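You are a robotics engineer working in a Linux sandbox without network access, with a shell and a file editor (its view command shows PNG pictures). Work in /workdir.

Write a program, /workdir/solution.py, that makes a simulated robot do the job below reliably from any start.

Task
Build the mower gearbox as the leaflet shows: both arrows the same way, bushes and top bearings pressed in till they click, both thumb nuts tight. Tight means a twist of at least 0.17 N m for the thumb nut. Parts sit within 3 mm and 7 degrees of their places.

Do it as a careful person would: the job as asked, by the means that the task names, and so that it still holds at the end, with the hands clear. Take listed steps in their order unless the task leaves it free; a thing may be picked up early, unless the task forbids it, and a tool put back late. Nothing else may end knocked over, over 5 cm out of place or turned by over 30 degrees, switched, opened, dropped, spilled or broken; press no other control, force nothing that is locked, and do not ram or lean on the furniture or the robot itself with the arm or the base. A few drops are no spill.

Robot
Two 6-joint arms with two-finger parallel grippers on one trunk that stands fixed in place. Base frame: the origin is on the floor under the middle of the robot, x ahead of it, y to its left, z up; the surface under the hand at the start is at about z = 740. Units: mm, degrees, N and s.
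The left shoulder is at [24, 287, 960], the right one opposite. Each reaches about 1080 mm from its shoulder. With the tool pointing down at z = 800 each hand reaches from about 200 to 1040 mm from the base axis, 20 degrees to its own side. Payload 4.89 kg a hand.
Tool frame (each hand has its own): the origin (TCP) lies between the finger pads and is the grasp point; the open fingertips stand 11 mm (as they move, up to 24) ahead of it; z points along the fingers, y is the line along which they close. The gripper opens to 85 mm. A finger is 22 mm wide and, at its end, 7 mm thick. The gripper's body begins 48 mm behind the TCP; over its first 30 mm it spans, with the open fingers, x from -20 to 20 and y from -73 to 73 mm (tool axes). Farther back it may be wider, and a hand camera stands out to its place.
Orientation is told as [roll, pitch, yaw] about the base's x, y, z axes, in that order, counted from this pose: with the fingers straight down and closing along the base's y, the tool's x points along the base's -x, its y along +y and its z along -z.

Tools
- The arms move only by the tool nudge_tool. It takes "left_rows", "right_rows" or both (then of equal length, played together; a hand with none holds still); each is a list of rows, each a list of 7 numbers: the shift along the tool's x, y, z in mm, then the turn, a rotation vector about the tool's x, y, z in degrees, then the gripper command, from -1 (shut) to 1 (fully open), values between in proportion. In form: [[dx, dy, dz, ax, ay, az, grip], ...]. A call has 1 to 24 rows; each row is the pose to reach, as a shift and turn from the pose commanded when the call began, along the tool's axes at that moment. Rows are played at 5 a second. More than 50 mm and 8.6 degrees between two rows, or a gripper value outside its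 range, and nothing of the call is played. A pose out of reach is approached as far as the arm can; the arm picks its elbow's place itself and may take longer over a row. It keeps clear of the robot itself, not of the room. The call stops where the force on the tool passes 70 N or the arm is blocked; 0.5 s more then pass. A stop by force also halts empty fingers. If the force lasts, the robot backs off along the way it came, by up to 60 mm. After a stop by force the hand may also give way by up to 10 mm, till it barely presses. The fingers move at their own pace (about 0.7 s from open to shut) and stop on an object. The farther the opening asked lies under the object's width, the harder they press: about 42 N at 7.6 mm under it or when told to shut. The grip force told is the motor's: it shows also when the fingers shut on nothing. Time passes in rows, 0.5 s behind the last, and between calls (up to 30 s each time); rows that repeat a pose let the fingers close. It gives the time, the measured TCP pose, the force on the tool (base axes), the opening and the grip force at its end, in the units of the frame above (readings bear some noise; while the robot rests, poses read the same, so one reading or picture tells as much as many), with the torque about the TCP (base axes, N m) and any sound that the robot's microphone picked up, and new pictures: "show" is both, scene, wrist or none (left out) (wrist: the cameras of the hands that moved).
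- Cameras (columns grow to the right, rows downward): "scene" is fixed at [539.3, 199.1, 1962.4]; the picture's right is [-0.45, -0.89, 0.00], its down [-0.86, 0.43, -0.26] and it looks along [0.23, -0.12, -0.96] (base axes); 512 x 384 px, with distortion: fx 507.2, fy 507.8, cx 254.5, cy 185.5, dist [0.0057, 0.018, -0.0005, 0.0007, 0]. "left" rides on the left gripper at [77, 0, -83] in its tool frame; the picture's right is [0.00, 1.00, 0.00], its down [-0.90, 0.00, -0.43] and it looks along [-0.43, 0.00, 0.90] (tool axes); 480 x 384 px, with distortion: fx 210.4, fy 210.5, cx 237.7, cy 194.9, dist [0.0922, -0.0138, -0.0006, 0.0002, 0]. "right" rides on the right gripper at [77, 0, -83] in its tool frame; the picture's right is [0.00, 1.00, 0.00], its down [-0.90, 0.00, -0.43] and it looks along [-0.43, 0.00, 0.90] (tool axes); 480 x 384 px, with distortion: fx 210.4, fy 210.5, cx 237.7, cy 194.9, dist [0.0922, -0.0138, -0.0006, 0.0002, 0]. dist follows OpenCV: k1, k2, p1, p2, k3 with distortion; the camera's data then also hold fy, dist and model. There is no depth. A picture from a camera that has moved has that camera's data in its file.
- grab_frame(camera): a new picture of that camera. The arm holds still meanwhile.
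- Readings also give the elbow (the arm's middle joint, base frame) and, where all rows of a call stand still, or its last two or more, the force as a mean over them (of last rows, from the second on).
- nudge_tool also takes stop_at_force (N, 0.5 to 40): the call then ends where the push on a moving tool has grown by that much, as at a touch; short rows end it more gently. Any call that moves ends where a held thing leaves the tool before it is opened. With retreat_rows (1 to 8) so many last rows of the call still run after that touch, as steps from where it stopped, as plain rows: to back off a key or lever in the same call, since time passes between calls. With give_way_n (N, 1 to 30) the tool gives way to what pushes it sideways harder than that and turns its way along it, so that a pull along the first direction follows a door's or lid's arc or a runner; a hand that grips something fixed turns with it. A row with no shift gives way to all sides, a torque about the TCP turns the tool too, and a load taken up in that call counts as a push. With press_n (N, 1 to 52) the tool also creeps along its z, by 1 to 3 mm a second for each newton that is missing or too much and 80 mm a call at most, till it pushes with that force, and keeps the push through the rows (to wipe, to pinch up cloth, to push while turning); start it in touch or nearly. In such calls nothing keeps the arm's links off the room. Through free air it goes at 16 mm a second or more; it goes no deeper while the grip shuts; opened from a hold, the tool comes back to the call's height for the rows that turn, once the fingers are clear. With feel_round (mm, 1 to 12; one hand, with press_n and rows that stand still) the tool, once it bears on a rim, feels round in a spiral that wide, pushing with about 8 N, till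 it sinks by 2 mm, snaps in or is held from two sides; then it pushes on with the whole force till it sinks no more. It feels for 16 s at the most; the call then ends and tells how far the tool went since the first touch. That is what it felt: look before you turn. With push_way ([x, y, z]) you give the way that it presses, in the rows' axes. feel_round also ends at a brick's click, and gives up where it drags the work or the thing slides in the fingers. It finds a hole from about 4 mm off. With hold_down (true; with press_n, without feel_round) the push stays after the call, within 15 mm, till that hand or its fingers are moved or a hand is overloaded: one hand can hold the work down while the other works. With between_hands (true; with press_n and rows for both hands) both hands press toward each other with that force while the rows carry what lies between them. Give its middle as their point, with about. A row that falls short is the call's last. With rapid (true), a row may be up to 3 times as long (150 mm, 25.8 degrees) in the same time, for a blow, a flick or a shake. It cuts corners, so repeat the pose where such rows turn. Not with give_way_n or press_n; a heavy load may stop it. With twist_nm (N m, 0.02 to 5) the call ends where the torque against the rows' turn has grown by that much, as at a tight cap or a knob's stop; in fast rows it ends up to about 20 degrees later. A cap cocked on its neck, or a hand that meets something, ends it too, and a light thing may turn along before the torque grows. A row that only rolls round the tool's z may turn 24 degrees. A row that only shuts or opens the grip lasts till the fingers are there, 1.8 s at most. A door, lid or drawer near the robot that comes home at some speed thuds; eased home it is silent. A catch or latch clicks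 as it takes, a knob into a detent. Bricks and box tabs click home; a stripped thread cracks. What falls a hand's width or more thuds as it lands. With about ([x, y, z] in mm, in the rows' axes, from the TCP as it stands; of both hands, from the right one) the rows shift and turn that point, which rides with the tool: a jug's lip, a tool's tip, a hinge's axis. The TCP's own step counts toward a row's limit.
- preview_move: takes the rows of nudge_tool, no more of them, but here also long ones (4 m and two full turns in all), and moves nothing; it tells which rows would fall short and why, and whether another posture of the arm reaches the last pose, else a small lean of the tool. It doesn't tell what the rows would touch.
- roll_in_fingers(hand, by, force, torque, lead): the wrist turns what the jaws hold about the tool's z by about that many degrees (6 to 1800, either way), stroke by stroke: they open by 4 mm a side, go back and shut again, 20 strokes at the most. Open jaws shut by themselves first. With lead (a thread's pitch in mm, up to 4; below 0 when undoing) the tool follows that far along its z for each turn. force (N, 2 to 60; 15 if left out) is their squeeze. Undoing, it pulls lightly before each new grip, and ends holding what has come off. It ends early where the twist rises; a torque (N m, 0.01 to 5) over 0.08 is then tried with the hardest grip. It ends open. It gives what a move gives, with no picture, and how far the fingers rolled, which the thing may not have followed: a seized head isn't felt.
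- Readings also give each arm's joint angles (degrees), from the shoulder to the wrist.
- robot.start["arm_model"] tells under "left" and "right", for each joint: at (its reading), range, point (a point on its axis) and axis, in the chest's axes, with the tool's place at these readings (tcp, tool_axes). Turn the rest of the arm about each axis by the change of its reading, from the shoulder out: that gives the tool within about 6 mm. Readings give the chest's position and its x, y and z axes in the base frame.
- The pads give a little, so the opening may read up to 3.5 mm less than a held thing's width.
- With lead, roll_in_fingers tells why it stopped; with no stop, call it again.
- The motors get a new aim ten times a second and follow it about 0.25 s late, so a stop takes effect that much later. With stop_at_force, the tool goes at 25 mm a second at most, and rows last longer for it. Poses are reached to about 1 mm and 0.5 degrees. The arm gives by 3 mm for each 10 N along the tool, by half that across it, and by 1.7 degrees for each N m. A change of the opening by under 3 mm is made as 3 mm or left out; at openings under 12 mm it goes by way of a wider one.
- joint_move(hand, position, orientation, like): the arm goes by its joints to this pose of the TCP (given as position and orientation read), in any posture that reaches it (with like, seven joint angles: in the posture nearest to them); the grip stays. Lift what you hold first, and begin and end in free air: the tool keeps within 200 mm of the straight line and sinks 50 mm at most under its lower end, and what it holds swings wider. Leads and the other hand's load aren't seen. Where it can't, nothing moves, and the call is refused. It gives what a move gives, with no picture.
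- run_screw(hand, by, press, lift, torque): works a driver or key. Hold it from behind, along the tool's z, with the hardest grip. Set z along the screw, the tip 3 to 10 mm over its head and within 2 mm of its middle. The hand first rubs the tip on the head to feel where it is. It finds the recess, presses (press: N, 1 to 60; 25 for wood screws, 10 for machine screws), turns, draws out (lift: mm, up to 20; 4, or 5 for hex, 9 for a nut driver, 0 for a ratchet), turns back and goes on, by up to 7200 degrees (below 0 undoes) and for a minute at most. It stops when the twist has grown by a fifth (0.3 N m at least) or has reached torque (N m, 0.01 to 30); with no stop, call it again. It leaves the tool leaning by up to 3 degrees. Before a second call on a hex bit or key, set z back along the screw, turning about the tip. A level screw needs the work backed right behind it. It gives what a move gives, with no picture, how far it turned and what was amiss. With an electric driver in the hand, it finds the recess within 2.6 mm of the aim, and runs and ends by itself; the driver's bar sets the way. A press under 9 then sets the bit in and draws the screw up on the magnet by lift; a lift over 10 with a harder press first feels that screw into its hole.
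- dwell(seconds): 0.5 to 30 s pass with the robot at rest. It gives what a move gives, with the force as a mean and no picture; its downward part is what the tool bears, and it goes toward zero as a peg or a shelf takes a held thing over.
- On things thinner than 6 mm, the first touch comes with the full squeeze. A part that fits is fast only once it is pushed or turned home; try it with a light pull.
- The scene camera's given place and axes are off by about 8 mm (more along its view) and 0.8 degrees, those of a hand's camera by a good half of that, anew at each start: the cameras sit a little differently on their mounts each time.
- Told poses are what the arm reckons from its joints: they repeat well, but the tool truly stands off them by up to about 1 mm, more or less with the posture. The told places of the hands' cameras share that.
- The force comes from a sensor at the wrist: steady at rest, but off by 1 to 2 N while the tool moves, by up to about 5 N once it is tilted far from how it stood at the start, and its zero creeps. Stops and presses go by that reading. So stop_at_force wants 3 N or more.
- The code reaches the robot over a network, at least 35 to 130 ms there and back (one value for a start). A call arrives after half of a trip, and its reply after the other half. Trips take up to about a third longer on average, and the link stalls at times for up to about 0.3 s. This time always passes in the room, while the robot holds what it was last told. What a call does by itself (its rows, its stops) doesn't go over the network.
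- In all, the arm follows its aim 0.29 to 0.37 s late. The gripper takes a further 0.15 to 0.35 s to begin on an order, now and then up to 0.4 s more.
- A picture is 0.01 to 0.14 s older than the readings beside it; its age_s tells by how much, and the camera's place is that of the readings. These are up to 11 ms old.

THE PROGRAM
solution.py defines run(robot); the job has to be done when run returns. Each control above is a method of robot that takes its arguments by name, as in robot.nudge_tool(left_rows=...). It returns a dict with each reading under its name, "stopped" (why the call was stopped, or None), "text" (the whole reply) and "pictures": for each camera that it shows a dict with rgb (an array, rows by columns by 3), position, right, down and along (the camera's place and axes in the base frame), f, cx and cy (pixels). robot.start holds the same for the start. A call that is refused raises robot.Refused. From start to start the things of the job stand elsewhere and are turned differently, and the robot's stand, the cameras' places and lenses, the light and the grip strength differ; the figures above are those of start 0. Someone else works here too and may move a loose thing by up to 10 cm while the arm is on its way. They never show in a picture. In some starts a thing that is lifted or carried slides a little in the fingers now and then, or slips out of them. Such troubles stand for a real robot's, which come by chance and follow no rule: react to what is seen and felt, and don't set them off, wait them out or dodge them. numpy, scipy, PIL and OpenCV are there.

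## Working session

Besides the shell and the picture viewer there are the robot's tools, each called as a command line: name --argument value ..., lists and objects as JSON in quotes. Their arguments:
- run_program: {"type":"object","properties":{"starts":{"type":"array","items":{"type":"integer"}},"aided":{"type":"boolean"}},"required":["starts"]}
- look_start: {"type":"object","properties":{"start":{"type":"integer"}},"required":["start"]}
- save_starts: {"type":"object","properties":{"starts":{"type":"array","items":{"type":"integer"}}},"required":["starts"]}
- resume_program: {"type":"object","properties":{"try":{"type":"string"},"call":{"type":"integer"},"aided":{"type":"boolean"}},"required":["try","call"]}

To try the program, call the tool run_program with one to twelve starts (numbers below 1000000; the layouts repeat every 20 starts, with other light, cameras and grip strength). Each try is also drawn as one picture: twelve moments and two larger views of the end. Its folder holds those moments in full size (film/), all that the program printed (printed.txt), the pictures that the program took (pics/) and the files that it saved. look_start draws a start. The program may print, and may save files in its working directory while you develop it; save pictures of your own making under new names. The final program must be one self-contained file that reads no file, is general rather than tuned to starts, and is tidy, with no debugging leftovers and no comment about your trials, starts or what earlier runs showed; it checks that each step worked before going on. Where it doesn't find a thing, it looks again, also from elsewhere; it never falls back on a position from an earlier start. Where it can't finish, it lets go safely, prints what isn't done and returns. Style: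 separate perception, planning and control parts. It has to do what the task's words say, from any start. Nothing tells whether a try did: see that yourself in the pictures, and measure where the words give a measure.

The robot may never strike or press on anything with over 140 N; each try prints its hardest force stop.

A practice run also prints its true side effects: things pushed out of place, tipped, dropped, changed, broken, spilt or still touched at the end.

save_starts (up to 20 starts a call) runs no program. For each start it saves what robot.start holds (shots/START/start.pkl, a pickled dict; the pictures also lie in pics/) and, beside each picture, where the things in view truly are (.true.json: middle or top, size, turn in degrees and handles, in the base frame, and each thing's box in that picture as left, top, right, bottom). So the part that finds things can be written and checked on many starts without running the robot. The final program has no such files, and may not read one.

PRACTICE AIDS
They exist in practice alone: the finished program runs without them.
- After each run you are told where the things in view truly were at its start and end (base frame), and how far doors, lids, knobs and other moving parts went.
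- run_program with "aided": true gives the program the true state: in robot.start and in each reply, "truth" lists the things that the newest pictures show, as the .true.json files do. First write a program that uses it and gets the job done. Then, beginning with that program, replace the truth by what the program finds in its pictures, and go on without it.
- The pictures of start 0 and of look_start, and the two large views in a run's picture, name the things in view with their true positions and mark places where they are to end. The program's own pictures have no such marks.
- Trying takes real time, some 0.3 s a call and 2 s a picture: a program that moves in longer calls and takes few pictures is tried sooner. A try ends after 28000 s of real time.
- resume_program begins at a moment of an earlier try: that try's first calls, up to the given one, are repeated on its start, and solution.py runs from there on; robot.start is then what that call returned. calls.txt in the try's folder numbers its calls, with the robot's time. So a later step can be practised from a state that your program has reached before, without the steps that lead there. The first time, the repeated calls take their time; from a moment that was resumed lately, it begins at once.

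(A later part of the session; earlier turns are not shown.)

```bash
cd /workdir; (timeout 560 python3 dev/d4.py 012 > tmp/d4a.txt 2>&1 &) ; timeout 560 python3 dev/d4.py 345 > tmp/d4b.txt 2>&1; sleep 15; cat tmp/d4a.txt tmp/d4b.txt | cut -c1-210
```

```text
1 0 large gear T 0 | [754.25 387.75   0.  ] y0 t180 a0.59 s1.30 err 0.8 | next [0.69] | ex 0 [755.  387.5   0. ] y0 t0 a0.64 s1.41 err 0.5 11.1s
1 2 thumb nut T None | [ 721.  -234.5    0. ] y0 t0 a0.83 s1.71 | next [0.61] | ex 0 [ 721.   -234.25    0.  ] y0 t0 a0.83 s1.71 3.5s
1 3 top bearing T 180 | [ 690.   -279.75    0.  ] y0 t180 a0.83 s1.68 err 1.8 | next [0.76, 0.73] | ex 3 [ 690.  -278.5    0. ] y0 t180 a0.79 s1.64 err 0.5 9.0s
1 4 dowel T 90 | [867.25 113.5    1.59] y6 t88 a0.42 s1.33 err 0.9 | next [0.92, 0.65] | ex 3 [867.5  111.75   0.  ] y2 t85 a0.48 s1.36 err 1.3 2.5s
1 5 top bearing T None | [ 729.5 -175.     0. ] y0 t0 a0.85 s1.70 | next [0.65, 0.64] | ex 0 [ 729.75 -175.      0.  ] y0 t0 a0.85 s1.69 9.5s
1 6 small gear T 0 | [814.5 178.5   0. ] y0 t0 a0.74 s1.43 err 1.6 | next [0.9, 0.83] | ex 0 [815.   178.25   0.  ] y0 t0 a0.75 s1.43 err 2.0 8.2s
1 7 spacer T 180 | [933.5  319.75   0.  ] y0 t0 a0.94 s1.78 err 1.3 | next [0.86, 0.68] | ex 3 [933.5 320.    0. ] y0 t0 a0.92 s1.80 err 1.1 2.8s
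1 8 top bearing T None | [704.5   91.75   0.  ] y0 t180 a0.80 s1.68 | next [0.67, 0.61] | ex 0 [704.5  92.    0. ] y0 t180 a0.80 s1.68 10.4s
1 9 pulley T 0 | [ 864.25 -233.25    0.  ] y0 t180 a0.89 s1.75 err 1.1 | next [0.74] | ex 0 [ 864.   -233.75    0.  ] y0 t0 a0.74 s1.63 err 1.0 10.7s
1 10 dowel T 90 | [ 738.75 -203.      0.  ] y164 t91 a0.40 s1.29 err 1.0 | next [1.14, 0.96] | ex 3 [ 738.   -203.25    0.07] y164 t98 a0.44 s1.33 err 1.2 3.1s
1 11 thumb nut T None | [719.75 129.     0.  ] y0 t0 a0.87 s1.77 | next [] | ex 0 [720. 129.   0.] y0 t0 a0.87 s1.77 3.0s
1 12 short shaft T 0 | [861.25 341.     0.  ] y0 t0 a0.53 s1.33 err 1.0 | next [0.81, 0.8] | ex 0 [861.25 341.     0.  ] y0 t0 a0.53 s1.33 err 1.0 9.3s
1 13 double gear T 0 | [777.  270.5   0. ] y0 t0 a0.63 s1.19 err 1.5 | next [] | ex 0 [777.25 270.5    0.  ] y0 t0 a0.63 s1.18 err 1.5 18.6s
1 14 bush T 70 | [764.5  179.25   0.  ] y316 t70 a0.68 s1.55 err 0.9 | next [1.18] | ex 0 [764.5  179.25   0.  ] y316 t70 a0.68 s1.55 err 0.9 9.0s
1 15 long shaft T 90 | [884.25 420.75   0.25] y91 t89 a0.62 s1.39 err 2.2 | next [] | ex 3 [886.5 420.5   0. ] y91 t91 a0.73 s1.38 err 1.6 19.2s
1 16 bush T 180 | [840.   513.25   0.  ] y0 t180 a0.67 s1.54 err 2.0 | next [1.05, 0.67] | ex 3 [839.75 513.75   0.  ] y0 t180 a0.75 s1.64 err 1.5 9.1s
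1 17 bush T 180 | [705.75 520.5    0.  ] y0 t180 a0.70 s1.57 err 1.7 | next [1.12, 0.74] | ex 3 [705.5  520.75   0.  ] y0 t180 a0.75 s1.66 err 1.3 9.4s
3 0 thumb nut T None | [ 791.   -454.75    0.  ] y0 t0 a0.88 s1.80 | next [] | ex 0 [ 790.75 -454.5     0.  ] y0 t0 a0.88 s1.81 3.1s
3 1 large gear T 0 | [720.5  392.75   0.  ] y0 t0 a0.73 s1.44 err 0.9 | next [] | ex 0 [720.75 392.75   0.  ] y0 t0 a0.73 s1.43 err 0.8 13.8s
3 2 short shaft T 90 | [771. 186.   0.] y68 t90 a0.52 s1.33 err 1.4 | next [1.1, 0.61] | ex 3 [771.   185.75   0.  ] y69 t90 a0.57 s1.31 err 1.2 17.2s
3 3 dowel T 90 | [723.    45.     0.59] y109 t88 a0.48 s1.33 err 0.0 | next [1.1, 1.03] | ex 3 [722.75  45.75   0.  ] y109 t90 a0.58 s1.42 err 0.8 4.3s
3 4 dowel T 90 | [868.25 417.75   0.  ] y64 t84 a0.54 s1.41 err 0.8 | next [0.88, 0.85] | ex 3 [868.5 418.    0. ] y64 t89 a0.61 s1.46 err 0.5 4.1s
3 5 top bearing T None | [ 713.75 -253.      0.  ] y238 t66 a0.63 s1.37 | next [0.84, 0.71] | ex 0 [ 714. -253.    0.] y238 t65 a0.64 s1.37 11.1s
3 6 bush T 180 | [741.5  96.5   0. ] y0 t180 a0.74 s1.59 err 0.7 | next [0.69, 0.64] | ex 3 [741.25  96.75   0.  ] y0 t180 a0.77 s1.65 err 1.1 9.9s
3 7 small gear T 0 | [818.   462.75   0.  ] y0 t0 a0.80 s1.50 err 1.2 | next [0.62, 0.61] | ex 0 [818.5  462.75   0.  ] y0 t0 a0.81 s1.50 err 0.9 8.7s
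3 9 pulley T 0 | [703.  516.5   0. ] y0 t180 a0.88 s1.70 err 1.1 | next [] | ex 0 [703.25 516.75   0.  ] y0 t0 a0.80 s1.66 err 0.8 12.3s
3 10 double gear T 0 | [846.  -43.5  18. ] y0 t0 a0.59 s1.18 err 1.1 | next [0.76] | ex 0 [846.25 -43.5   18.  ] y0 t0 a0.58 s1.17 err 0.9 22.7s
3 11 bush T 0 | [717.5 -44.5   0. ] y0 t0 a0.87 s1.65 err 0.7 | next [0.76] | ex 0 [717.5 -44.    0. ] y0 t0 a0.86 s1.64 err 1.1 8.6s
3 12 spacer T 180 | [885.25 258.25   0.  ] y0 t0 a0.84 s1.60 err 0.8 | next [0.95, 0.62] | ex 3 [885.  258.5   0. ] y0 t0 a0.89 s1.69 err 1.1 3.4s
3 13 bush T 70 | [830.5 239.    0. ] y312 t68 a0.41 s1.20 err 2.7 | next [0.72] | ex 0 [828.75 239.25   0.  ] y202 t66 a0.44 s1.29 err 1.5 10.5s
3 14 short shaft T 90 | [890.25 386.75   0.52] y62 t89 a0.70 s1.48 err 1.1 | next [1.21, 1.18] | ex 3 [890.   386.5    0.01] y62 t89 a0.65 s1.29 err 1.1 20.9s
3 15 top bearing T 0 | [ 729.25 -365.25    0.  ] y0 t0 a0.93 s1.80 err 1.5 | next [1.45, 1.26] | ex 3 [ 729.   -365.25    0.  ] y0 t0 a0.91 s1.77 err 1.2 9.9s
3 16 long shaft T 90 | [838.25 325.75   0.  ] y62 t91 a0.58 s1.39 err 1.9 | next [1.34, 1.27] | ex 3 [839.  325.5   0. ] y63 t90 a0.64 s1.41 err 1.1 29.4s
3 17 thumb nut T None | [ 803.  -330.5    0. ] y0 t0 a0.85 s1.76 | next [1.61] | ex 0 [ 803.   -330.25    0.  ] y0 t0 a0.85 s1.76 3.3s
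8 0 long shaft T 90 | [825.75 401.25   0.75] y67 t90 a0.68 s1.57 err 0.4 | next [1.19, 0.97] | ex 3 [826.25 401.75   0.5 ] y67 t90 a0.64 s1.47 err 0.8 40.4s
8 1 dowel T 90 | [775.  443.5   0. ] y151 t85 a0.56 s1.47 err 1.1 | next [0.96, 0.9] | ex 3 [774.75 443.75   0.  ] y151 t87 a0.65 s1.57 err 0.8 3.5s
8 2 bush T 0 | [818.75   2.25  18.  ] y0 t0 a0.87 s1.74 err 0.8 | next [0.84, 0.63] | ex 0 [819.     2.25  18.  ] y0 t0 a0.86 s1.72 err 1.0 7.7s
8 3 top bearing T 0 | [ 836.25 -221.      0.  ] y0 t0 a0.90 s1.76 err 0.8 | next [1.0, 0.74] | ex 3 [ 836.25 -220.75    0.  ] y0 t0 a0.89 s1.76 err 0.8 9.5s
8 4 pulley T 0 | [ 707.75 -171.      0.  ] y0 t180 a0.94 s1.80 err 0.2 | next [0.68] | ex 0 [ 707.25 -170.75    0.  ] y0 t0 a0.84 s1.74 err 0.8 11.1s
8 5 thumb nut T None | [ 761.75 -276.25    0.  ] y0 t0 a0.84 s1.69 | next [] | ex 0 [ 761.5  -276.25    0.  ] y0 t0 a0.84 s1.69 4.2s
8 6 large gear T 0 | [879.75 540.25   0.  ] y0 t0 a0.72 s1.38 err 0.8 | next [] | ex 0 [879.75 540.5    0.  ] y0 t0 a0.71 s1.37 err 0.9 12.0s
8 7 short shaft T 90 | [830.  411.5   0. ] y66 t90 a0.65 s1.51 err 151.2 | next [1.41, 1.46] | ex 3 [830. 407.   0.] y66 t88 a0.61 s0.68 err 147.3 14.3s
8 8 top bearing T 0 | [730.     5.75   0.  ] y0 t0 a0.90 s1.78 err 0.8 | next [0.84, 0.69] | ex 3 [730.25   5.5    0.  ] y0 t0 a0.87 s1.78 err 0.6 10.1s
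8 9 double gear T 0 | [669.  450.5   0. ] y0 t0 a0.61 s1.20 err 0.5 | next [] | ex 0 [669.   450.75   0.  ] y0 t0 a0.61 s1.19 err 0.8 19.7s
8 10 thumb nut T None | [ 711.25 -268.75    0.  ] y0 t0 a0.89 s1.74 | next [1.72] | ex 0 [ 711.   -268.75    0.  ] y0 t0 a0.90 s1.74 3.6s
8 11 bush T 0 | [742.5 523.    0. ] y0 t0 a0.78 s1.61 err 0.5 | next [0.73, 0.64] | ex 0 [742. 523.   0.] y0 t0 a0.79 s1.61 err 0.0 9.1s
8 12 dowel T 90 | [ 743. -243.    0.] y84 t82 a0.39 s1.26 err 0.0 | next [0.95, 0.98] | ex 3 [ 742.25 -243.      0.18] y84 t89 a0.48 s1.36 err 0.8 3.4s
9 0 top bearing T 180 | [900.25 -11.5    0.  ] y0 t180 a0.81 s1.66 err 0.9 | next [0.7, 0.68] | ex 3 [900.75 -11.25   0.  ] y0 t180 a0.82 s1.66 err 0.4 10.1s
9 1 thumb nut T None | [ 876.2  -174.47   18.  ] y0 t0 a0.83 s1.69 | next [0.96, 0.94] | ex 0 [ 876.45 -174.47   18.  ] y0 t0 a0.82 s1.69 2.7s
9 2 top bearing T 0 | [ 829.59 -167.21   18.  ] y0 t180 a0.90 s1.80 err 0.5 | next [] | ex 3 [ 829.34 -167.21   18.  ] y0 t0 a0.87 s1.73 err 0.7 10.4s
9 3 bush T 70 | [722.5 341.5   0. ] y228 t65 a0.34 s1.20 err 1.6 | next [0.68] | ex 0 [722.5 342.    0. ] y106 t70 a0.47 s1.32 err 1.1 8.0s
9 4 dowel T 90 | [ 752.   -284.25    0.  ] y4 t82 a0.42 s1.30 err 1.0 | next [0.88, 0.95] | ex 3 [ 752.25 -284.25    0.  ] y6 t88 a0.53 s1.43 err 0.8 2.9s
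9 5 spacer T 180 | [ 874.73 -152.95   18.  ] y0 t0 a0.80 s1.60 err 0.3 | next [0.99, 0.76] | ex 3 [ 874.98 -152.95   18.  ] y0 t0 a0.75 s1.50 err 0.0 2.9s
9 6 top bearing T None | [ 830.25 -303.25    0.  ] y304 t61 a0.48 s1.23 | next [0.87, 0.79] | ex 0 [ 830. -303.    0.] y304 t59 a0.51 s1.25 9.8s
9 7 large gear T 0 | [899.75 198.25   0.  ] y0 t180 a0.56 s1.23 err 0.8 | next [] | ex 0 [899.   197.75   0.  ] y0 t0 a0.70 s1.38 err 0.2 12.4s
9 9 short shaft T 90 | [731.   65.5   0. ] y96 t91 a0.59 s1.34 err 0.5 | next [0.97, 0.89] | ex 3 [731.    65.25   0.  ] y97 t91 a0.67 s1.37 err 0.8 15.5s
9 10 small gear T 0 | [744.75 130.5    0.  ] y0 t0 a0.81 s1.39 err 0.6 | next [0.75] | ex 0 [744.75 130.25   0.  ] y0 t0 a0.81 s1.39 err 0.8 8.8s
9 11 long shaft T 90 | [789.5 242.    0. ] y53 t90 a0.65 s1.52 err 0.5 | next [0.87, 0.84] | ex 3 [789.  241.5   0.5] y53 t90 a0.65 s1.47 err 0.5 36.8s
9 12 bush T 149 | [861.  180.5   0. ] y0 t0 a0.54 s1.30 err 0.5 | next [0.83, 0.7] | ex 0 [865.25 180.5    0.  ] y0 t61 a0.49 s1.29 err 4.3 9.1s
9 13 pulley T 0 | [ 692.25 -330.25    0.  ] y0 t180 a0.93 s1.80 err 0.8 | next [0.79] | ex 0 [ 692.75 -330.5     0.  ] y0 t0 a0.80 s1.71 err 0.6 11.3s
9 14 thumb nut T None | [ 711.25 -427.75    0.11] y45 t91 a0.57 s1.44 | next [] | ex 0 [ 711.25 -428.      0.  ] y45 t89 a0.56 s1.44 3.6s
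9 15 dowel T 90 | [ 807.75 -343.5     0.  ] y58 t81 a0.52 s1.36 err 1.3 | next [1.13, 0.79] | ex 3 [ 808.5 -343.     0. ] y54 t90 a0.56 s1.43 err 0.5 3.6s
9 16 short shaft T 90 | [840.75 260.25   0.  ] y73 t87 a0.58 s1.37 err 1.3 | next [1.32, 1.05] | ex 3 [842.   259.5    0.75] y74 t90 a0.61 s1.36 err 0.5 11.2s
9 17 double gear T 0 | [ 796.93 -170.53   15.99] y245 t155 a0.39 s1.05 err 5.8 | next [0.83] | ex 0 [ 794.93 -176.03   18.  ] y0 t0 a0.54 s1.24 err 0.1 23.9s
11 0 dowel T 90 | [898.5 414.    0. ] y76 t82 a0.39 s1.23 err 1.1 | next [0.82, 0.84] | ex 3 [899.25 414.5    0.53] y69 t87 a0.46 s1.24 err 0.6 3.9s
11 1 bush T 90 | [901.5 -82.    0. ] y0 t0 a0.37 s1.15 err 3.2 | next [0.9, 0.76] | ex 0 [900. -84.   0.] y150 t90 a0.50 s1.37 err 1.0 8.8s
11 3 spacer T 90 | [806.75 374.     0.  ] y109 t89 a0.57 s1.42 err 1.6 | next [0.75, 0.7] | ex 0 [807. 374.   0.] y114 t89 a0.57 s1.43 err 1.4 3.4s
11 4 short shaft T 90 | [746.   400.75   0.5 ] y68 t90 a0.63 s1.52 err 1.0 | next [0.85, 0.84] | ex 3 [746.5 401.5   0. ] y69 t89 a0.58 s1.36 err 0.7 15.7s
11 6 bush T 70 | [669.75 109.75   0.  ] y22 t66 a0.52 s1.39 err 0.4 | next [0.7, 0.66] | ex 0 [669.75 109.5    0.  ] y22 t66 a0.52 s1.39 err 0.6 9.9s
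11 7 top bearing T 63 | [ 737.5  -238.25    0.  ] y288 t61 a0.59 s1.27 err 0.6 | next [0.86, 0.7] | ex 0 [ 737.25 -238.25    0.  ] y286 t61 a0.60 s1.27 err 0.8 10.3s
11 8 top bearing T None | [ 657.25 -375.75    0.  ] y42 t88 a0.65 s1.35 | next [1.19, 0.83] | ex 0 [ 657.75 -376.      0.  ] y42 t89 a0.68 s1.35 9.9s
11 9 bush T 0 | [776.53   7.59  18.  ] y0 t0 a0.74 s1.49 err 0.6 | next [0.9] | ex 0 [776.28   7.84  18.  ] y0 t0 a0.73 s1.47 err 0.7 9.0s
11 10 dowel T 90 | [ 672.25 -184.5     0.  ] y-4 t87 a0.41 s1.22 err 2.6 | next [1.08, 1.0] | ex 3 [ 672.   -181.75    0.  ] y-6 t86 a0.48 s1.30 err 1.0 3.1s
11 12 short shaft T 90 | [698.75  95.5    0.  ] y5 t89 a0.71 s1.56 err 0.6 | next [0.77, 0.73] | ex 3 [698.75  95.25   0.24] y4 t90 a0.64 s1.39 err 0.4 34.6s
11 13 long shaft T 90 | [826.   463.25   0.  ] y92 t91 a0.58 s1.43 err 1.2 | next [1.1, 0.85] | ex 3 [826.5  463.25   0.  ] y93 t90 a0.62 s1.39 err 0.9 24.6s
11 14 top bearing T None | [ 690.5 -299.     0. ] y0 t180 a0.78 s1.66 | next [1.27, 1.14] | ex 0 [ 690.5 -299.     0. ] y0 t180 a0.78 s1.66 10.5s
11 15 small gear T 0 | [716.25 279.5    0.  ] y0 t0 a0.84 s1.52 err 0.9 | next [0.8, 0.75] | ex 0 [716.   279.25   0.  ] y0 t0 a0.84 s1.52 err 1.2 8.6s
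11 16 pulley T 0 | [ 708.75 -500.25    0.  ] y0 t180 a0.95 s1.77 err 0.8 | next [0.84, 0.62] | ex 0 [ 708.5  -500.75    0.  ] y0 t0 a0.79 s1.64 err 0.6 11.7s
11 17 thumb nut T None | [ 790.   -137.75    0.  ] y0 t0 a0.84 s1.75 | next [0.73, 0.7] | ex 0 [ 789.75 -137.5     0.  ] y0 t0 a0.84 s1.75 3.0s
15 0 small gear T 0 | [731.75  72.     0.  ] y0 t0 a0.80 s1.55 err 1.6 | next [1.1, 1.01] | ex 0 [731.5  72.    0. ] y0 t0 a0.80 s1.55 err 1.8 9.4s
15 1 short shaft T 90 | [780.25  73.75   0.  ] y76 t90 a0.51 s1.31 err 0.8 | next [0.68] | ex 3 [781.25  73.75   0.51] y78 t91 a0.58 s1.37 err 0.4 25.1s
15 2 double gear T 0 | [771.5 165.    0. ] y76 t151 a0.52 s1.04 err 11.1 | next [] | ex 0 [771.5 164.5   0. ] y75 t150 a0.53 s1.04 err 10.7 20.0s
15 3 top bearing T None | [ 679.75 -455.      0.  ] y0 t180 a0.78 s1.64 | next [0.72] | ex 0 [ 680. -455.    0.] y0 t180 a0.79 s1.64 10.8s
15 4 thumb nut T None | [ 700.75 -414.25    0.  ] y135 t89 a0.53 s1.45 | next [] | ex 0 [ 700.75 -414.5     0.25] y135 t89 a0.53 s1.44 4.0s
15 5 pulley T 0 | [ 720.   -389.25    0.  ] y0 t180 a0.92 s1.74 err 0.2 | next [0.89, 0.69] | ex 0 [ 719.5  -389.25    0.  ] y0 t0 a0.75 s1.60 err 0.6 13.3s
15 6 top bearing T 0 | [ 761.25 -263.25    0.  ] y0 t0 a0.88 s1.74 err 0.8 | next [0.9, 0.7] | ex 3 [ 761.25 -263.      0.  ] y0 t0 a0.90 s1.78 err 0.8 9.5s
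15 7 dowel T 90 | [874.75 309.25   0.  ] y38 t94 a0.49 s1.33 err 0.8 | next [0.92, 0.87] | ex 3 [874.75 309.     0.15] y38 t88 a0.62 s1.47 err 1.0 3.2s
15 8 short shaft T 90 | [770.25 264.5    0.  ] y56 t92 a0.58 s1.46 err 0.9 | next [0.9, 0.89] | ex 3 [770.25 264.25   0.01] y56 t89 a0.60 s1.45 err 1.1 15.7s
15 9 large gear T 0 | [859.25 400.75   0.  ] y0 t0 a0.69 s1.36 err 1.3 | next [] | ex 0 [859.   400.75   0.  ] y0 t0 a0.69 s1.36 err 1.2 12.1s
15 10 spacer T 90 | [736.75 422.     0.  ] y86 t86 a0.65 s1.58 err 1.0 | next [0.92, 0.85] | ex 0 [736.5  421.75   0.  ] y89 t86 a0.65 s1.58 err 1.3 3.0s
15 11 bush T 0 | [669.  353.5   0. ] y0 t0 a0.80 s1.60 err 1.5 | next [] | ex 0 [669.   353.75   0.  ] y0 t0 a0.79 s1.60 err 1.2 8.8s
15 13 dowel T 90 | [728. -81.   0.] y156 t93 a0.49 s1.40 err 1.0 | next [1.04] | ex 3 [728. -81.   0.] y158 t93 a0.63 s1.55 err 1.0 3.6s
15 14 bush T 70 | [797.75 371.     0.  ] y6 t68 a0.61 s1.44 err 1.0 | next [] | ex 0 [797.5  371.25   0.  ] y2 t68 a0.60 s1.44 err 0.9 9.8s
```

```bash
cd /workdir; grep -n "astray" src/*.py; grep -n "def rate" -A10 src/16_strays.py; ls runs | tail -8; cat src/10_view.py src/12_base.py
```

```text
src/22_scene.py:63:    def astray(self, part):
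src/40_job.py:107:            parts = sorted((part for part in scene.loose if part.kind is kind), key=lambda part: not scene.astray(part))
src/40_job.py:109:                      for part in parts if not scene.astray(parts[0])}
29:    def rate(self, sighting):
30-        """How far a sighting can be trusted. On the grey deck, a small steel part shows by its edges alone."""
31-        part = sighting.part
32-        on_deck = beside(part.foot, self.base, COVER_HALF) == 0
33-        like_flange = not on_deck and beside(part.foot, self.base, BASE_HALF) < 2 and abs(part.tilt - 90) < 8
34-        like_stain = max(0.35 - sighting.agreement, 0)
35-        missed = sum(alike(part, other) for other in self.disproved)
36-        score = max(sighting.score, 2 * sighting.agreement * (on_deck and part.kind in RINGS))
37-        return score - 0.25 * like_flange - 2 * like_stain - 0.12 * missed - 0.5 * (not self.free(part))
38-
39-
025_start5
025_start7
026_start10
026_start11
026_start12
026_start13
026_start8
026_start9
# ----------------------------------------------------------------------------------------------
# Perception: pictures and outlines
# ----------------------------------------------------------------------------------------------

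def fingertip_lead(opening):
    """How far the fingertips stand ahead of the TCP."""
    return float(np.interp(opening, [0, 12, 21, 32, 42.5, 53, 64, 75, 85], [24.1, 24.4, 24.3, 23.7, 22.5, 20.7, 18.1, 14.9, 11.0]))


def hand_boxes(opening):
    """The hand as boxes (x, y and z spans in the tool frame); the last three lie behind the camera."""
    tip, gap = fingertip_lead(opening), opening / 2
    finger = [((-11, 11), (gap, gap + 7.5), (tip - 7, tip)),
              ((-11, 11), (gap, gap + 13.5), (tip - 38, tip - 7)),
              ((-19, 19), (gap, gap + 32), (tip - 56, tip - 38)),
              ((-20, 20), (14, max(gap + 32, 66)), (-90, tip - 56))]
    mirrored = [(x, (-y[1], -y[0]), z) for x, y, z in finger]
    return finger + mirrored + [((-20, 20), (-26, 26), (-100, -48)), ((60, 98), (-14, 14), (-118, -76)),
                                ((-58, -28), (-20, 20), (-118, -78)), ((-40, 40), (-40, 40), (-200, -98))]


class Camera:
    """A hand camera with what has been learnt about it: its true mount and its colour cast."""

    def __init__(self):
        self.error = np.zeros(6)
        self.wood = np.zeros(2)
        self.told_mounts = []

    def told_mount(self):
        places, axes = zip(*self.told_mounts)
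        return np.mean(places, 0), Rotation.from_matrix(np.array(axes)).mean().as_matrix()


class View:
    """One picture of a hand camera, with the pose of the tool that carried it."""

    def __init__(self, picture, camera, tool_place, tool_axes, opening):
        self.camera, self.opening = camera, opening
        self.rgb = np.asarray(picture['rgb'])
        self.told_place = np.array(picture['position'], float)
        self.told_axes = Rotation.from_matrix(np.array([picture['right'], picture['down'], picture['along']]).T).as_matrix()
        self.focus = np.array([picture['f'], picture.get('fy', picture['f'])])
        self.centre = np.array([picture['cx'], picture['cy']])
        self.lens = np.array(picture.get('dist', np.zeros(5)), float)
        camera.told_mounts.append((tool_axes.T @ (self.told_place - tool_place), tool_axes.T @ self.told_axes))
        place, axes = camera.told_mount()
        self.tool_axes = self.told_axes @ axes.T
        self.tool_place = self.told_place - self.tool_axes @ place
        self.mount(camera.error)

    def mount(self, error):
        """Sets the camera off its told pose by a shift and a turn in its own axes."""
        self.eye = self.told_place + self.told_axes @ error[:3]
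        self.axes = self.told_axes @ Rotation.from_rotvec(error[3:], degrees=True).as_matrix()

    def project(self, points):
        local = (points - self.eye) @ self.axes
        depth = np.maximum(local[..., 2], 1.0)
        x, y = np.clip(local[..., 0] / depth, -1.6, 1.6), np.clip(local[..., 1] / depth, -1.6, 1.6)
        k1, k2, p1, p2, k3 = self.lens
        r = x * x + y * y
        gain = 1 + r * (k1 + r * (k2 + r * k3)) + 2 * (p1 * y + p2 * x)
        return np.stack([x * gain + p2 * r, y * gain + p1 * r], -1) * self.focus + self.centre

    def on_level(self, pixels, z):
        """Where the rays through these pixels meet the level z."""
        matrix = np.array([[self.focus[0], 0, self.centre[0]], [0, self.focus[1], self.centre[1]], [0, 0, 1]])
        flat = cv2.undistortPoints(np.asarray(pixels, float).reshape(-1, 1, 2), matrix, self.lens)[:, 0]
        rays = np.c_[flat, np.ones(len(flat))] @ self.axes.T
        return self.eye + rays * ((z - self.eye[2]) / np.minimum(rays[:, 2], -1e-3))[:, None]

    @staticmethod
    def sample(image, pixels, method=cv2.INTER_LINEAR):
        flat = pixels.reshape(-1, 2).astype(np.float32)
        width = min(len(flat) + 1, 4096)
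        grid = np.concatenate([flat, np.zeros((width - len(flat) % width, 2), np.float32)]).reshape(-1, width, 2)
        values = cv2.remap(image, grid, None, method).reshape(-1, *image.shape[2:])
        return values[:len(flat)].reshape(*pixels.shape[:-1], *image.shape[2:])

    def tones(self):
        """The picture on a scale where equal steps are about equally visible."""
        return np.log(self.rgb.astype(np.float32) + 25)

    @cached_property
    def smooth(self):
        return cv2.GaussianBlur(self.rgb, (0, 0), 0.7)

    def hues(self, pixels):
        """How much redder and how much bluer than the bench's wood the picture is at these pixels."""
        logs = np.log(self.sample(self.smooth, pixels).astype(np.float32) + 6)
        return logs[..., ::2] - logs[..., 1:2] - self.camera.wood

    @cached_property
    def mask(self):
        """255 where the picture shows neither the hand nor its own border."""
        mask = np.zeros(self.rgb.shape[:2], np.uint8)
        mask[5:-3, 3:-3] = 255
        for box in hand_boxes(self.opening)[:-3]:
            corners = np.array(list(itertools.product(*box))) @ self.tool_axes.T + self.tool_place
            cv2.fillConvexPoly(mask, cv2.convexHull(np.round(self.project(corners)).astype(np.int32)), 0)
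        return cv2.erode(mask, np.ones((3, 3), np.uint8))

    def clear(self, pixels):
        return self.sample(self.mask, pixels) > 230

    def sees(self, points):
        return self.clear(self.project(points))


@lru_cache(maxsize=46)
def picture_edges(view, blur):
    """A picture's edge field, in thousandths to save memory."""
    return (1000 * edge_field(view.tones(), blur) * (view.mask > 0)[..., None]).astype(np.int16)


def edge_field(tones, blur):
    """Per pixel, the way towards the brighter side and the doubled angle across any edge of colour."""
    smooth = cv2.GaussianBlur(tones, (0, 0), blur)
    gx, gy = (cv2.Scharr(smooth, -1, *order) / 32 for order in ((1, 0), (0, 1)))
    faint = (0.03 / np.hypot(blur, 0.7)) ** 2
    xx, xy, yy = (gx * gx).mean(2), (gx * gy).mean(2), (gy * gy).mean(2)
    gx, gy = gx.mean(2), gy.mean(2)
    size, energy = np.sqrt(gx * gx + gy * gy + faint), xx + yy + faint
    return np.dstack([gx / size, gy / size, (xx - yy) / energy, 2 * xy / energy]).astype(np.float32)


@dataclass
class Outline:
    """Points on a thing's edges with their tangents.

    Sign 1 means that the tangent's right side is the brighter one, -1 the darker one, 0 either.
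    """
    points: np.ndarray
    tangents: np.ndarray
    signs: np.ndarray

    @staticmethod
    def circle(centre, radius, sign=0, count=28):
        angles = (np.arange(count) + 0.5) * 2 * np.pi / count
        out = np.c_[np.cos(angles), np.sin(angles), 0 * angles]
        return Outline(np.array(centre) + radius * out, np.cross(UP, out), np.full(count, sign))

    @staticmethod
    def line(start, end, sign=0, spacing=4.0):
        start, way = np.array(start, float), np.subtract(end, start)
        count = max(1, round(np.linalg.norm(way) / spacing))
        steps = (np.arange(count)[:, None] + 0.5) / count
        return Outline(start + steps * way, np.tile(way / np.linalg.norm(way), (count, 1)), np.full(count, sign))

    @staticmethod
    def polygon(corners, z, sign=0, spacing=4.0):
        return Outline.join([Outline.line((*a, z), (*b, z), sign, spacing) for a, b in zip(corners, corners[1:] + corners[:1])])

    @staticmethod
    def join(outlines):
        return Outline(*(np.concatenate([getattr(o, name) for o in outlines]) for name in ('points', 'tangents', 'signs')))

    def only(self, chosen):
        return Outline(self.points[chosen], self.tangents[chosen], self.signs[chosen])

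    def placed(self, place, axes=np.eye(3)):
        return Outline(self.points @ axes.T + place, self.tangents @ axes.T, self.signs)

    def in_picture(self, view):
        """The outline's pixels, and their unit normals towards the tangents' right side."""
        pixels = view.project(self.points)
        along = view.project(self.points + 0.1 * self.tangents) - pixels
        return pixels, np.c_[-along[:, 1], along[:, 0]] / np.maximum(np.linalg.norm(along, axis=1, keepdims=True), 1e-9)


def match(view, outline, shifts, blur):
    """For each shift of the outline, the sum of its points' agreement with the picture's edges (each up to 1)."""
    _, normals = outline.in_picture(view)
    nx, ny = normals.T
    either = outline.signs == 0
    weights = np.c_[nx * outline.signs, ny * outline.signs, (nx * nx - ny * ny) * either, 2 * nx * ny * either]
    pixels = view.project(outline.points + np.asarray(shifts)[:, None])
    return view.sample(picture_edges(view, blur), pixels).reshape(len(pixels), -1) @ weights.ravel() / 1000


def level_grid(half, step):
    """Level shifts that fill a square."""
    line = np.arange(-round(half / step), round(half / step) + 1) * step
    return np.stack(np.broadcast_arrays(line[:, None], line[None], 0.0), -1).reshape(-1, 3)


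def trace(view, outline, reach):
    """Finds the picture's edges next to an outline: their pixels, their normals and which were found."""
    pixels, normals = outline.in_picture(view)
    steps = np.arange(-reach - 1.75, reach + 1.8, 0.25)
    profile = view.sample(view.rgb.astype(np.float32), pixels[:, None] + steps[:, None] * normals[:, None], cv2.INTER_CUBIC)
    slope = 4 * gaussian_filter1d(profile, 2.0, axis=1, order=1, mode='nearest')[:, 6:-6]
    signs = outline.signs[:, None]
    strength = np.where(signs == 0, np.sqrt((slope ** 2).mean(2)), slope.mean(2) * signs)
    peaks = (strength[:, 1:-1] >= strength[:, :-2]) & (strength[:, 1:-1] >= strength[:, 2:])
    best = (peaks * strength[:, 1:-1] * np.exp(-0.5 * (steps[7:-7] / reach) ** 2)).argmax(1)
    rows = np.arange(len(best))
    before, top, after = (strength[rows, best + k] for k in range(3))
    offset = steps[7:-7][best] + 0.125 * (before - after) / np.minimum(before - 2 * top + after, -1e-6)
    found = peaks[rows, best] & (top > 3.5) & view.clear(pixels)
    return pixels + np.where(found, offset, 0)[:, None] * normals, normals, found


@dataclass
class Fit:
    values: np.ndarray
    share: float
    count: int
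    doubt: np.ndarray


def fit_outline(views, outline_for, pose_of, start, slack, reaches=(2.0, 1.25)):
    """Moves an outline onto the edges of pictures.

    outline_for(view, values) gives the thing's visible outline in its own frame, pose_of(values) its place
    and axes, and slack how far each value may be off its start. The fit tells which share of the outline lies on edges.
    """
    start = values = np.array(start, float)
    for reach in reaches:
        traced, visible = [], 0
        for view in views:
            outline = outline_for(view, values)
            placed = outline.placed(*pose_of(values))
            pixels, normals, found = trace(view, placed, reach)
            traced.append((view, outline.points[found], pixels[found], normals[found]))
            visible += view.sees(placed.points).sum()

        def misses(trial):
            place, axes = pose_of(trial)
            off = [((view.project(points @ axes.T + place) - pixels) * normals).sum(1) for view, points, pixels, normals in traced]
            return np.concatenate(off + [0.3 * (trial - start) / slack])

        result = least_squares(misses, values, loss=soft_loss(len(start)), f_scale=0.3 * reach, x_scale='jac', max_nfev=15)
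        values = result.x
    hits = int((np.abs(result.fun[:-len(start)]) < 0.6).sum())
    doubt = 0.3 * np.sqrt(np.diag(np.linalg.pinv(result.jac.T @ result.jac)))
    return Fit(values, hits / max(visible, 1), hits, doubt)


def soft_loss(plain):
    """A loss that shrugs off stray edges, but is a plain square for the last terms."""
    def loss(squares):
        rho = np.array([np.log1p(squares), 1 / (1 + squares), np.zeros_like(squares)])
        rho[0, -plain:], rho[1, -plain:] = squares[-plain:], 1
        return rho
    return loss


# ----------------------------------------------------------------------------------------------
# Perception: the base, the cover and the cameras' mounts
# ----------------------------------------------------------------------------------------------

@dataclass(frozen=True)
class Frame:
    """The place and heading of a thing that stands level."""
    place: np.ndarray
    yaw: float

    @cached_property
    def axes(self):
        return attitude(self.yaw)

    def point(self, along, across=0.0, height=0.0):
        return self.place + self.axes @ [along, across, height]

    def local(self, points):
        return (points - self.place) @ self.axes

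    def world(self, points):
        return points @ self.axes.T + self.place

    def moved(self, shift):
        return Frame(self.place + shift, self.yaw)


def beside(points, frame, half):
    """The level distance of points from the oblong of the base or the cover."""
    return np.linalg.norm(np.maximum(np.abs(frame.local(points)[..., :2] - [BODY_MIDDLE, 0]) - half, 0), axis=-1)


def level_pose(values):
    return values[:3], attitude(values[3])


def arrow_outline(tail, across, z, sign):
    corners = [(0, -2.5), (17, -2.5), (17, -6.2), (30, 0), (17, 6.2), (17, 2.5), (0, 2.5)]
    return Outline.polygon([(tail + x, across + y) for x, y in corners], z, sign, 3.0)


def straight_sides(half_length, half_width, corner, z, spacing=5.0):
    """The straight stretches round a rounded rectangle about the body's middle, counter-clockwise."""
    a, b, m = half_length, half_width, BODY_MIDDLE
    ends = [((m - a + corner, -b), (m + a - corner, -b)), ((m + a, corner - b), (m + a, b - corner)),
            ((m + a - corner, b), (m - a + corner, b)), ((m - a, b - corner), (m - a, corner - b))]
    return Outline.join([Outline.line((*p, z), (*q, z), 0, spacing) for p, q in ends])


def facing_away(outline, eye):
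    """The stretches of a counter-clockwise top edge whose side wall the eye cannot see."""
    return outline.only((np.cross(outline.tangents, UP) * (eye - outline.points)).sum(1) < 0)


def hidden_by_block(points, eye, half_width, top):
    """Which points lie behind the gearbox's body, if that is so wide and reaches up to top."""
    heights = np.linspace(points[:, 2] + 0.5, top, 8)
    on_ray = points + ((heights - points[:, 2]) / (eye[2] - points[:, 2]))[..., None] * (eye - points)
    corner = np.maximum(np.abs(on_ray[..., :2] - [BODY_MIDDLE, 0]) - [106 - 22, half_width - 22], 0)
    return (np.linalg.norm(corner, axis=-1) < 23).any(0) & (points[:, 2] < top - 1)


def open_holes(z, shaft_radius, stud_radius, taken):
    return ([Outline.circle((x, 0, z), shaft_radius, 1) for x in HOLES if x not in taken]
            + [Outline.circle((x, 0, z), stud_radius, 1, 20) for x in STUDS if x not in taken])


def base_outline(eye, taken=(), covered=False):
    """The base's edges as seen from eye, in its own frame, without the holes that are taken."""
    dots = [Outline.circle((BODY_MIDDLE + x, y, FLANGE_TOP), 3.25, 1, 14) for x in (-112.2, 112.2) for y in (-39.1, 39.1)]
    edges = dots + [facing_away(straight_sides(122, 50, 16, FLANGE_TOP), eye)]
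    if not covered:
        edges += [arrow_outline(28.3, 24.0, DECK_TOP, 1)] + open_holes(DECK_TOP, 7.8, 6.25, taken)
    outline = Outline.join(edges)
    return outline.only(~hidden_by_block(outline.points, eye, 40, DECK_TOP + covered * COVER_SHOULDER))


def cover_outline(eye, taken=()):
    """The cover's edges as seen from eye, in its own frame, without the holes that are taken."""
    edges = [straight_sides(106, 21, 16, COVER_TOP), facing_away(straight_sides(106, 40, 30, COVER_SHOULDER), eye),
             arrow_outline(29.0, 30.3, COVER_SHOULDER, -1)]
    outline = Outline.join(edges + open_holes(COVER_TOP, 9.3, 5.4, taken))
    return outline.only(~hidden_by_block(outline.points, eye, 21, COVER_TOP))


def locate_body(views, outline_from, guess, spread=4.0, swing=2.0, heights=(0.0,)):
    """Finds the base or the cover within so many mm and degrees of a guess. Gives its frame and the fit."""
    for blur, step, turn in ((2.5, 2.5, 2.0), (1.0, 1.0, 0.7)):
        shifts, trials = level_grid(spread, step), []
        for height, yaw in itertools.product(heights, guess.yaw + turn * np.arange(-round(swing / turn), round(swing / turn) + 1)):
            frame = Frame(guess.place + height * UP, yaw)
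            scores = sum(match(view, outline_from(frame.local(view.eye)).placed(frame.place, frame.axes), shifts, blur) for view in views)
            trials.append((scores.max(), Frame(frame.place + shifts[scores.argmax()], yaw)))
        guess = max(trials, key=lambda trial: trial[0])[1]
        spread, swing, heights = min(spread, 3.0), min(swing, 1.4), (0.0,) if len(heights) == 1 else (-2.0, 0.0, 2.0)
    fit = fit_outline(views, lambda view, _: outline_from(guess.local(view.eye)), level_pose,
                      [*guess.place, guess.yaw], [5, 5, 1 if len(heights) == 1 else 5, 5])
    return Frame(fit.values[:3], fit.values[3]), fit


def track_body(view, outline_from, guess):
    """Measures the base or the cover that should be about at the guess. Gives its frame, or None."""
    fits = []
    for spread, swing in ((1.0, 0.5), (4.0, 2.0), (25.0, 12.0)):
        fits.append(locate_body([view], outline_from, guess, spread, swing))
        if fits[-1][1].share > 0.6:
            break
    frame, fit = max(fits, key=lambda pair: pair[1].share)
    return Frame(np.r_[frame.place[:2], guess.place[2]], frame.yaw) if fit.share > 0.48 and fit.count > 50 else None


class Chart:
    """A tint that pictures show, laid out over the bench and averaged over those pictures."""
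    STEP = 3.0
    XS, YS = np.arange(500.0, 1230.0, STEP), np.arange(-820.0, 820.0, STEP)

    def __init__(self, views, tint, z, speck=0):
        """With speck, only what stands out within a square of so many cells is kept."""
        points = np.stack(np.broadcast_arrays(self.XS[:, None], self.YS[None], z), -1)
        total, weights = np.zeros(points.shape[:2]), np.zeros(points.shape[:2])
        for view in views:
            steep = (view.eye[2] - z) / np.linalg.norm(points - view.eye, axis=-1)
            near, layer = steep > 0.55, np.zeros(steep.shape, np.float32)
            pixels = view.project(points[near])
            layer[near] = tint(view.hues(pixels))
            if speck:
                layer = cv2.morphologyEx(layer, cv2.MORPH_TOPHAT, np.ones((speck, speck), np.uint8))
            weight = view.clear(pixels) * steep[near] ** (2 if speck else 6)
            total[near] += weight * layer[near]
            weights[near] += weight
        self.seen = weights > 1e-3
        self.values = (total / (weights + (0.5 if speck else 1e-6))).astype(np.float32)

    def places(self, chosen):
        rows, columns = np.nonzero(chosen)
        return np.c_[self.XS[rows], self.YS[columns]]

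    def peaks(self, count):
        """The places on the bench under the chart's highest spots."""
        scores = cv2.GaussianBlur(self.values, (0, 0), 0.8)
        chosen = (scores == maximum_filter(scores, 5)) & (scores > 0.03) & (self.XS[:, None] > BENCH_FRONT)
        return [np.r_[place, BENCH_Z] for place in self.places(chosen)[np.argsort(-scores[chosen])[:count]]]

    def oblongs(self, half_length, half_width, count=3):
        """The middles and headings where the chart is most like a lone oblong of this size."""
        signed = np.where(self.seen, self.values - 0.5, 0).astype(np.float32)
        line = np.arange(-50, 51) * self.STEP
        yaws, scores = np.arange(0.0, 180.0, 4.0), []
        for yaw in yaws:
            x, y = line[:, None], line[None]
            c, s, _ = heading(yaw)
            outside = np.maximum(np.abs(c * x + s * y) - half_length, np.abs(c * y - s * x) - half_width)
            inner, rim = outside < 0, (outside > 6) & (outside < 20)
            scores.append(cv2.filter2D(signed, -1, (inner / inner.sum() - rim / rim.sum()).astype(np.float32), borderType=cv2.BORDER_CONSTANT))
        best, turned = np.max(scores, 0), np.argmax(scores, 0)
        rows, columns = np.nonzero((best == maximum_filter(best, 31)) & (best > 0.4))
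        order = np.argsort(-best[rows, columns])[:count]
        return [(np.array([self.XS[r], self.YS[c], BENCH_Z]), yaws[turned[r, c]]) for r, c in zip(rows[order], columns[order])]


def greyness(hues):
    return np.clip((hues[..., 1] - 0.17) / 0.2, 0, 1)


def shine(hues):
    """Like greyness, but it takes in steel that mirrors some of the wood."""
    return np.clip((hues[..., 1] - 0.05) / 0.3, 0, 1)


def redness(hues):
    return np.clip((hues[..., 0] - 0.25) / 0.2, 0, 1)


def learn_wood(views):
    """Takes the commonest hue of a camera's pictures of the bench as that of the wood."""
    camera = views[0].camera
    hues = np.concatenate([view.hues(np.argwhere(view.mask.T)[::7]) for view in views]) + camera.wood
    warmth = hues[:, 0] - hues[:, 1]
    camera.wood = np.median(hues[warmth > 0.6 * np.percentile(warmth, 75)], 0)


def best_views(views, point, count):
    """The views that show a point most squarely."""
    seeing = [view for view in views if view.sees(point + level_grid(40, 20)).mean() > 0.5]
    return sorted(seeing, key=lambda view: apart(view.eye, point))[:count]


def find_body(views, outline_from, tint, level, half_size, heights=(0.0,)):
    """Searches pictures of the bench for the base or the cover, by colour first and then by its edges."""
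    found = []
    for middle, yaw in Chart(views, tint, BENCH_Z + level).oblongs(*half_size):
        for view, turn in itertools.product(best_views(views, middle, 2), (yaw, yaw + 180)):
            guess = Frame(middle - BODY_MIDDLE * heading(turn), turn)
            found.append(locate_body([view], outline_from, guess, 20.0, 6.0, heights))
        if any(fit.share > 0.6 for _, fit in found):
            break
    found = [(frame, fit) for frame, fit in found if fit.share > 0.45 and fit.count > 70]
    return max(found, key=lambda pair: pair[1].count)[0] if found else None


def calibrate(views, guess):
    """Finds a camera's true mount from pictures of the bare base. Gives the base's frame, or None."""
    camera = views[0].camera
    frames = [locate_body([view], base_outline, guess, 25.0, 4.0, (-12.0, -6.0, 0.0, 6.0, 12.0)) for view in views]
    good = [(view, frame) for view, (frame, fit) in zip(views, frames) if fit.share > 0.45 and fit.count > 60]
    if len(good) < 4:
        return None
    values = np.r_[camera.error, guess.place[:2], guess.yaw]
    for reach in (2.0, 1.5, 1.25):
        traced = []
        for view, frame in good:
            outline = base_outline(frame.local(view.eye))
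            pixels, normals, found = trace(view, outline.placed(frame.place, frame.axes), reach)
            traced.append((view, outline.points[found], pixels[found], normals[found]))

        def misses(trial):
            place, axes = np.r_[trial[6:8], BENCH_Z], attitude(trial[8])
            off = []
            for view, points, pixels, normals in traced:
                view.mount(trial[:6])
                off.append(((view.project(points @ axes.T + place) - pixels) * normals).sum(1))
            return off

        values = least_squares(lambda trial: np.concatenate(misses(trial)), values, loss='cauchy', f_scale=0.3 * reach, x_scale='jac').x
        errors = [np.median(np.abs(off)) for off in misses(values)]
        base = Frame(np.r_[values[6:8], BENCH_Z], values[8])
        good = [(view, base) for view, _ in good]
    agreed = np.median(errors) < 0.6
    if agreed:
        camera.error = values[:6]
    for view in views:
        view.mount(camera.error)
    return base if agreed else None
```

```bash
cd /workdir; cat runs/02[1-6]_*/notes.txt | grep -o "\['[^]]*'\]" | grep -v "cover\|bush\|dowel\|gear\|shaft\|nut\|bearing\|pulley\|spacer" | sort | uniq -c | sort -rn | head -20; grep -l "pop" runs/02*/notes.txt; grep -B3 -A2 "pop" runs/02[3-6]*/notes.txt | cut -c1-250 | head -60
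```

```text
    100 ['snap']
     41 ['thud']
     22 ['fingers rolled: 900.0']
      4 ['fingers rolled: 1130.0']
      3 ['fingers rolled: 129.0']
      3 ['fingers rolled: 1210.0']
      3 ['fingers rolled: 1160.0']
      2 ['thud, thud']
      2 ['pop']
      2 ['fingers rolled: 940.0']
      2 ['fingers rolled: 306.0']
      2 ['fingers rolled: 304.0']
      2 ['fingers rolled: 1170.0']
      1 ['thud, thud, thud, thud']
      1 ['thud, thud, thud']
      1 ['fingers rolled: 950.0']
      1 ['fingers rolled: 941.0']
      1 ['fingers rolled: 930.0']
      1 ['fingers rolled: 890.0']
      1 ['fingers rolled: 85.0']
runs/023_start1/notes.txt
runs/026_start11/notes.txt
runs/023_start1/notes.txt-[259 493]    truth in hand short shaft [0.46 0.33 0.3 ] tilt 0 
runs/023_start1/notes.txt-[259 493]   body [777.1    2.95 740.11] 92.32 moved [-0.03 -0.03  0.11] 0.06 0.71 306
runs/023_start1/notes.txt-[262 498]   lowered 23.7 end 5.2 yaw 242 F [3.5 1.6 0.8] w 9.9
runs/023_start1/notes.txt:[263 517]    !! left nudge_tool [778.2, -0.3, 827.5] [-8.0, 1.2, 10.5] 9.6 ['pop']  []
runs/023_start1/notes.txt-[264 518]   lowered 5.3 end 5.2 yaw 242 F [-8.2  1.7 10.7] w 9.9
runs/023_start1/notes.txt-[266 522] STEP short shaft cpu 38
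--
runs/026_start11/notes.txt-[300 571]   locate double gear [853.18 130.15 740.  ] moved [-0.17  0.59  0.  ]
runs/026_start11/notes.txt-[303 577]   picked left double gear yaw 19 tilt 0 lean 0 w 21.1 [ 0.9 -0.6  0.3] tips 23.8
runs/026_start11/notes.txt-[307 589]   lowered 34.5 end 21.5 yaw 353 F [-0.4  0.1 -1.5] w 21.1
runs/026_start11/notes.txt:[310 592]    !! left nudge_tool [724.1, 3.3, 822.8] [-0.4, -0.1, -1.0] 21.1 ['pop'] stopped in row 6 (left hand): the force on the tool changed by as much as was asked; the commanded pose now lies on the row's line []
runs/026_start11/notes.txt-[311 593]    !! left nudge_tool [723.1, 3.2, 823.3] [0.0, -0.6, -0.8] 21.1 ['snap']  []
runs/026_start11/notes.txt-[311 593]   lowered 35.2 end 21.5 yaw 361 F [ 0.  -0.6 -0.8] w 21.1
```

```bash
cd /workdir; awk '/STEP large gear/,/STEP thumb/' runs/026_start11/notes.txt | cut -c1-230; ls runs/026_start11; tail -30 runs/026_start11/printed.txt | cut -c1-400
```

```text
[282 540] STEP large gear cpu 57
[285 543]   body [723.32   3.51 740.38] 353.29 moved [0.   0.11 0.38] 0.03 0.64 178
[287 546]   locate large gear [749.02 124.62 740.  ] moved [0.24 0.39 0.  ]
[290 552]   picked left large gear yaw -13 tilt 0 lean 0 w 22.1 [ 0.1 -0.2  0.8] tips 13.0
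[294 563]   lowered 26.5 end 21.5 yaw 353 F [ 0.1 -0.5 -0.9] w 22.1
[296 566] STEP double gear cpu 58
[298 568]   body [723.58   3.59 740.17] 353.23 moved [0.25 0.08 0.17] -0.07 0.65 157
[300 571]   locate double gear [853.18 130.15 740.  ] moved [-0.17  0.59  0.  ]
[303 577]   picked left double gear yaw 19 tilt 0 lean 0 w 21.1 [ 0.9 -0.6  0.3] tips 23.8
[307 589]   lowered 34.5 end 21.5 yaw 353 F [-0.4  0.1 -1.5] w 21.1
[310 592]    !! left nudge_tool [724.1, 3.3, 822.8] [-0.4, -0.1, -1.0] 21.1 ['pop'] stopped in row 6 (left hand): the force on the tool changed by as much as was asked; the commanded pose now lies on the row's line []
[311 593]    !! left nudge_tool [723.1, 3.2, 823.3] [0.0, -0.6, -0.8] 21.1 ['snap']  []
[311 593]   lowered 35.2 end 21.5 yaw 361 F [ 0.  -0.6 -0.8] w 21.1
[315 598]   lowered 26.5 end 21.5 yaw 345 F [-0.3 -0.4 -1.8] w 21.1
[317 601] STEP small gear cpu 59
[319 604]   body [723.5    3.5  740.32] 353.27 moved [-0.07 -0.09  0.32] 0.04 0.73 127
[321 606]   locate small gear [697.21 276.59 740.  ] moved [-0.18 -0.23  0.  ]
[324 612]   picked left small gear yaw -16 tilt 0 lean 0 w 22.4 [-0.2 -0.3  0.7] tips 11.2
[328 626]   lowered 47.1 end 33.5 yaw 353 F [-0.4 -0.6  0.8] w 22.4
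[332 631]   lowered 38.2 end 33.5 yaw 361 F [ 0.4 -1.   0.7] w 22.4
[334 634] STEP check of the bushes cpu 59
[339 643]   bears -0.19 F [-0.1 -0.4  1. ] w 13.1
[342 648]   pressed False 48.43 F [-10.6   5.5  43. ] w 14.4
[345 653]    !! left nudge_tool [681.0, 9.0, 825.2] [-0.9, -0.3, 0.1] 28.8 [] stopped in row 3 (left hand): the held thing left the tool []
[350 662]   bears -0.19 F [-0.3 -0.2  1.1] w 13.1
[353 667]   pressed False 57.52 F [-11.2   2.6  42.2] w 14.1
[356 672]    !! left nudge_tool [723.8, 4.3, 836.7] [-0.4, -0.4, 0.0] 29.1 [] stopped in row 3 (left hand): the held thing left the tool []
[361 681]   bears -0.19 F [-0.4 -0.1  0.3] w 13.1
[364 686]   pressed False 57.02 F [-6.5  1.8 41.4] w 13.6
[367 692] STEP cover cpu 60
[371 701]   body [724.22   3.95 740.54] 353.23 moved [0.72 0.45 0.54] -0.04 0.73 138
[373 704]   body [ 911.42 -400.01  739.79] 289.79 moved [-0.07 -0.27 -0.23] 0.02 0.96 202
[376 711]   picked right cover yaw 290 tilt 0 lean 0 w 41.9 [-1.5 -1.1  3.4] tips 45.8
[382 730]   lowered 18.1 end 13.5 yaw 353 F [-1.6  0.  -1.6] w 41.9
[384 733] STEP thumb nut cpu 60
calls.txt
film
film.png
log.pkl
notes.txt
pics
printed.txt
solution.py
states.pkl
bush: the bush has slipped out of the fingers
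The gearbox is built.
clock 1315.4 cpu 67
```

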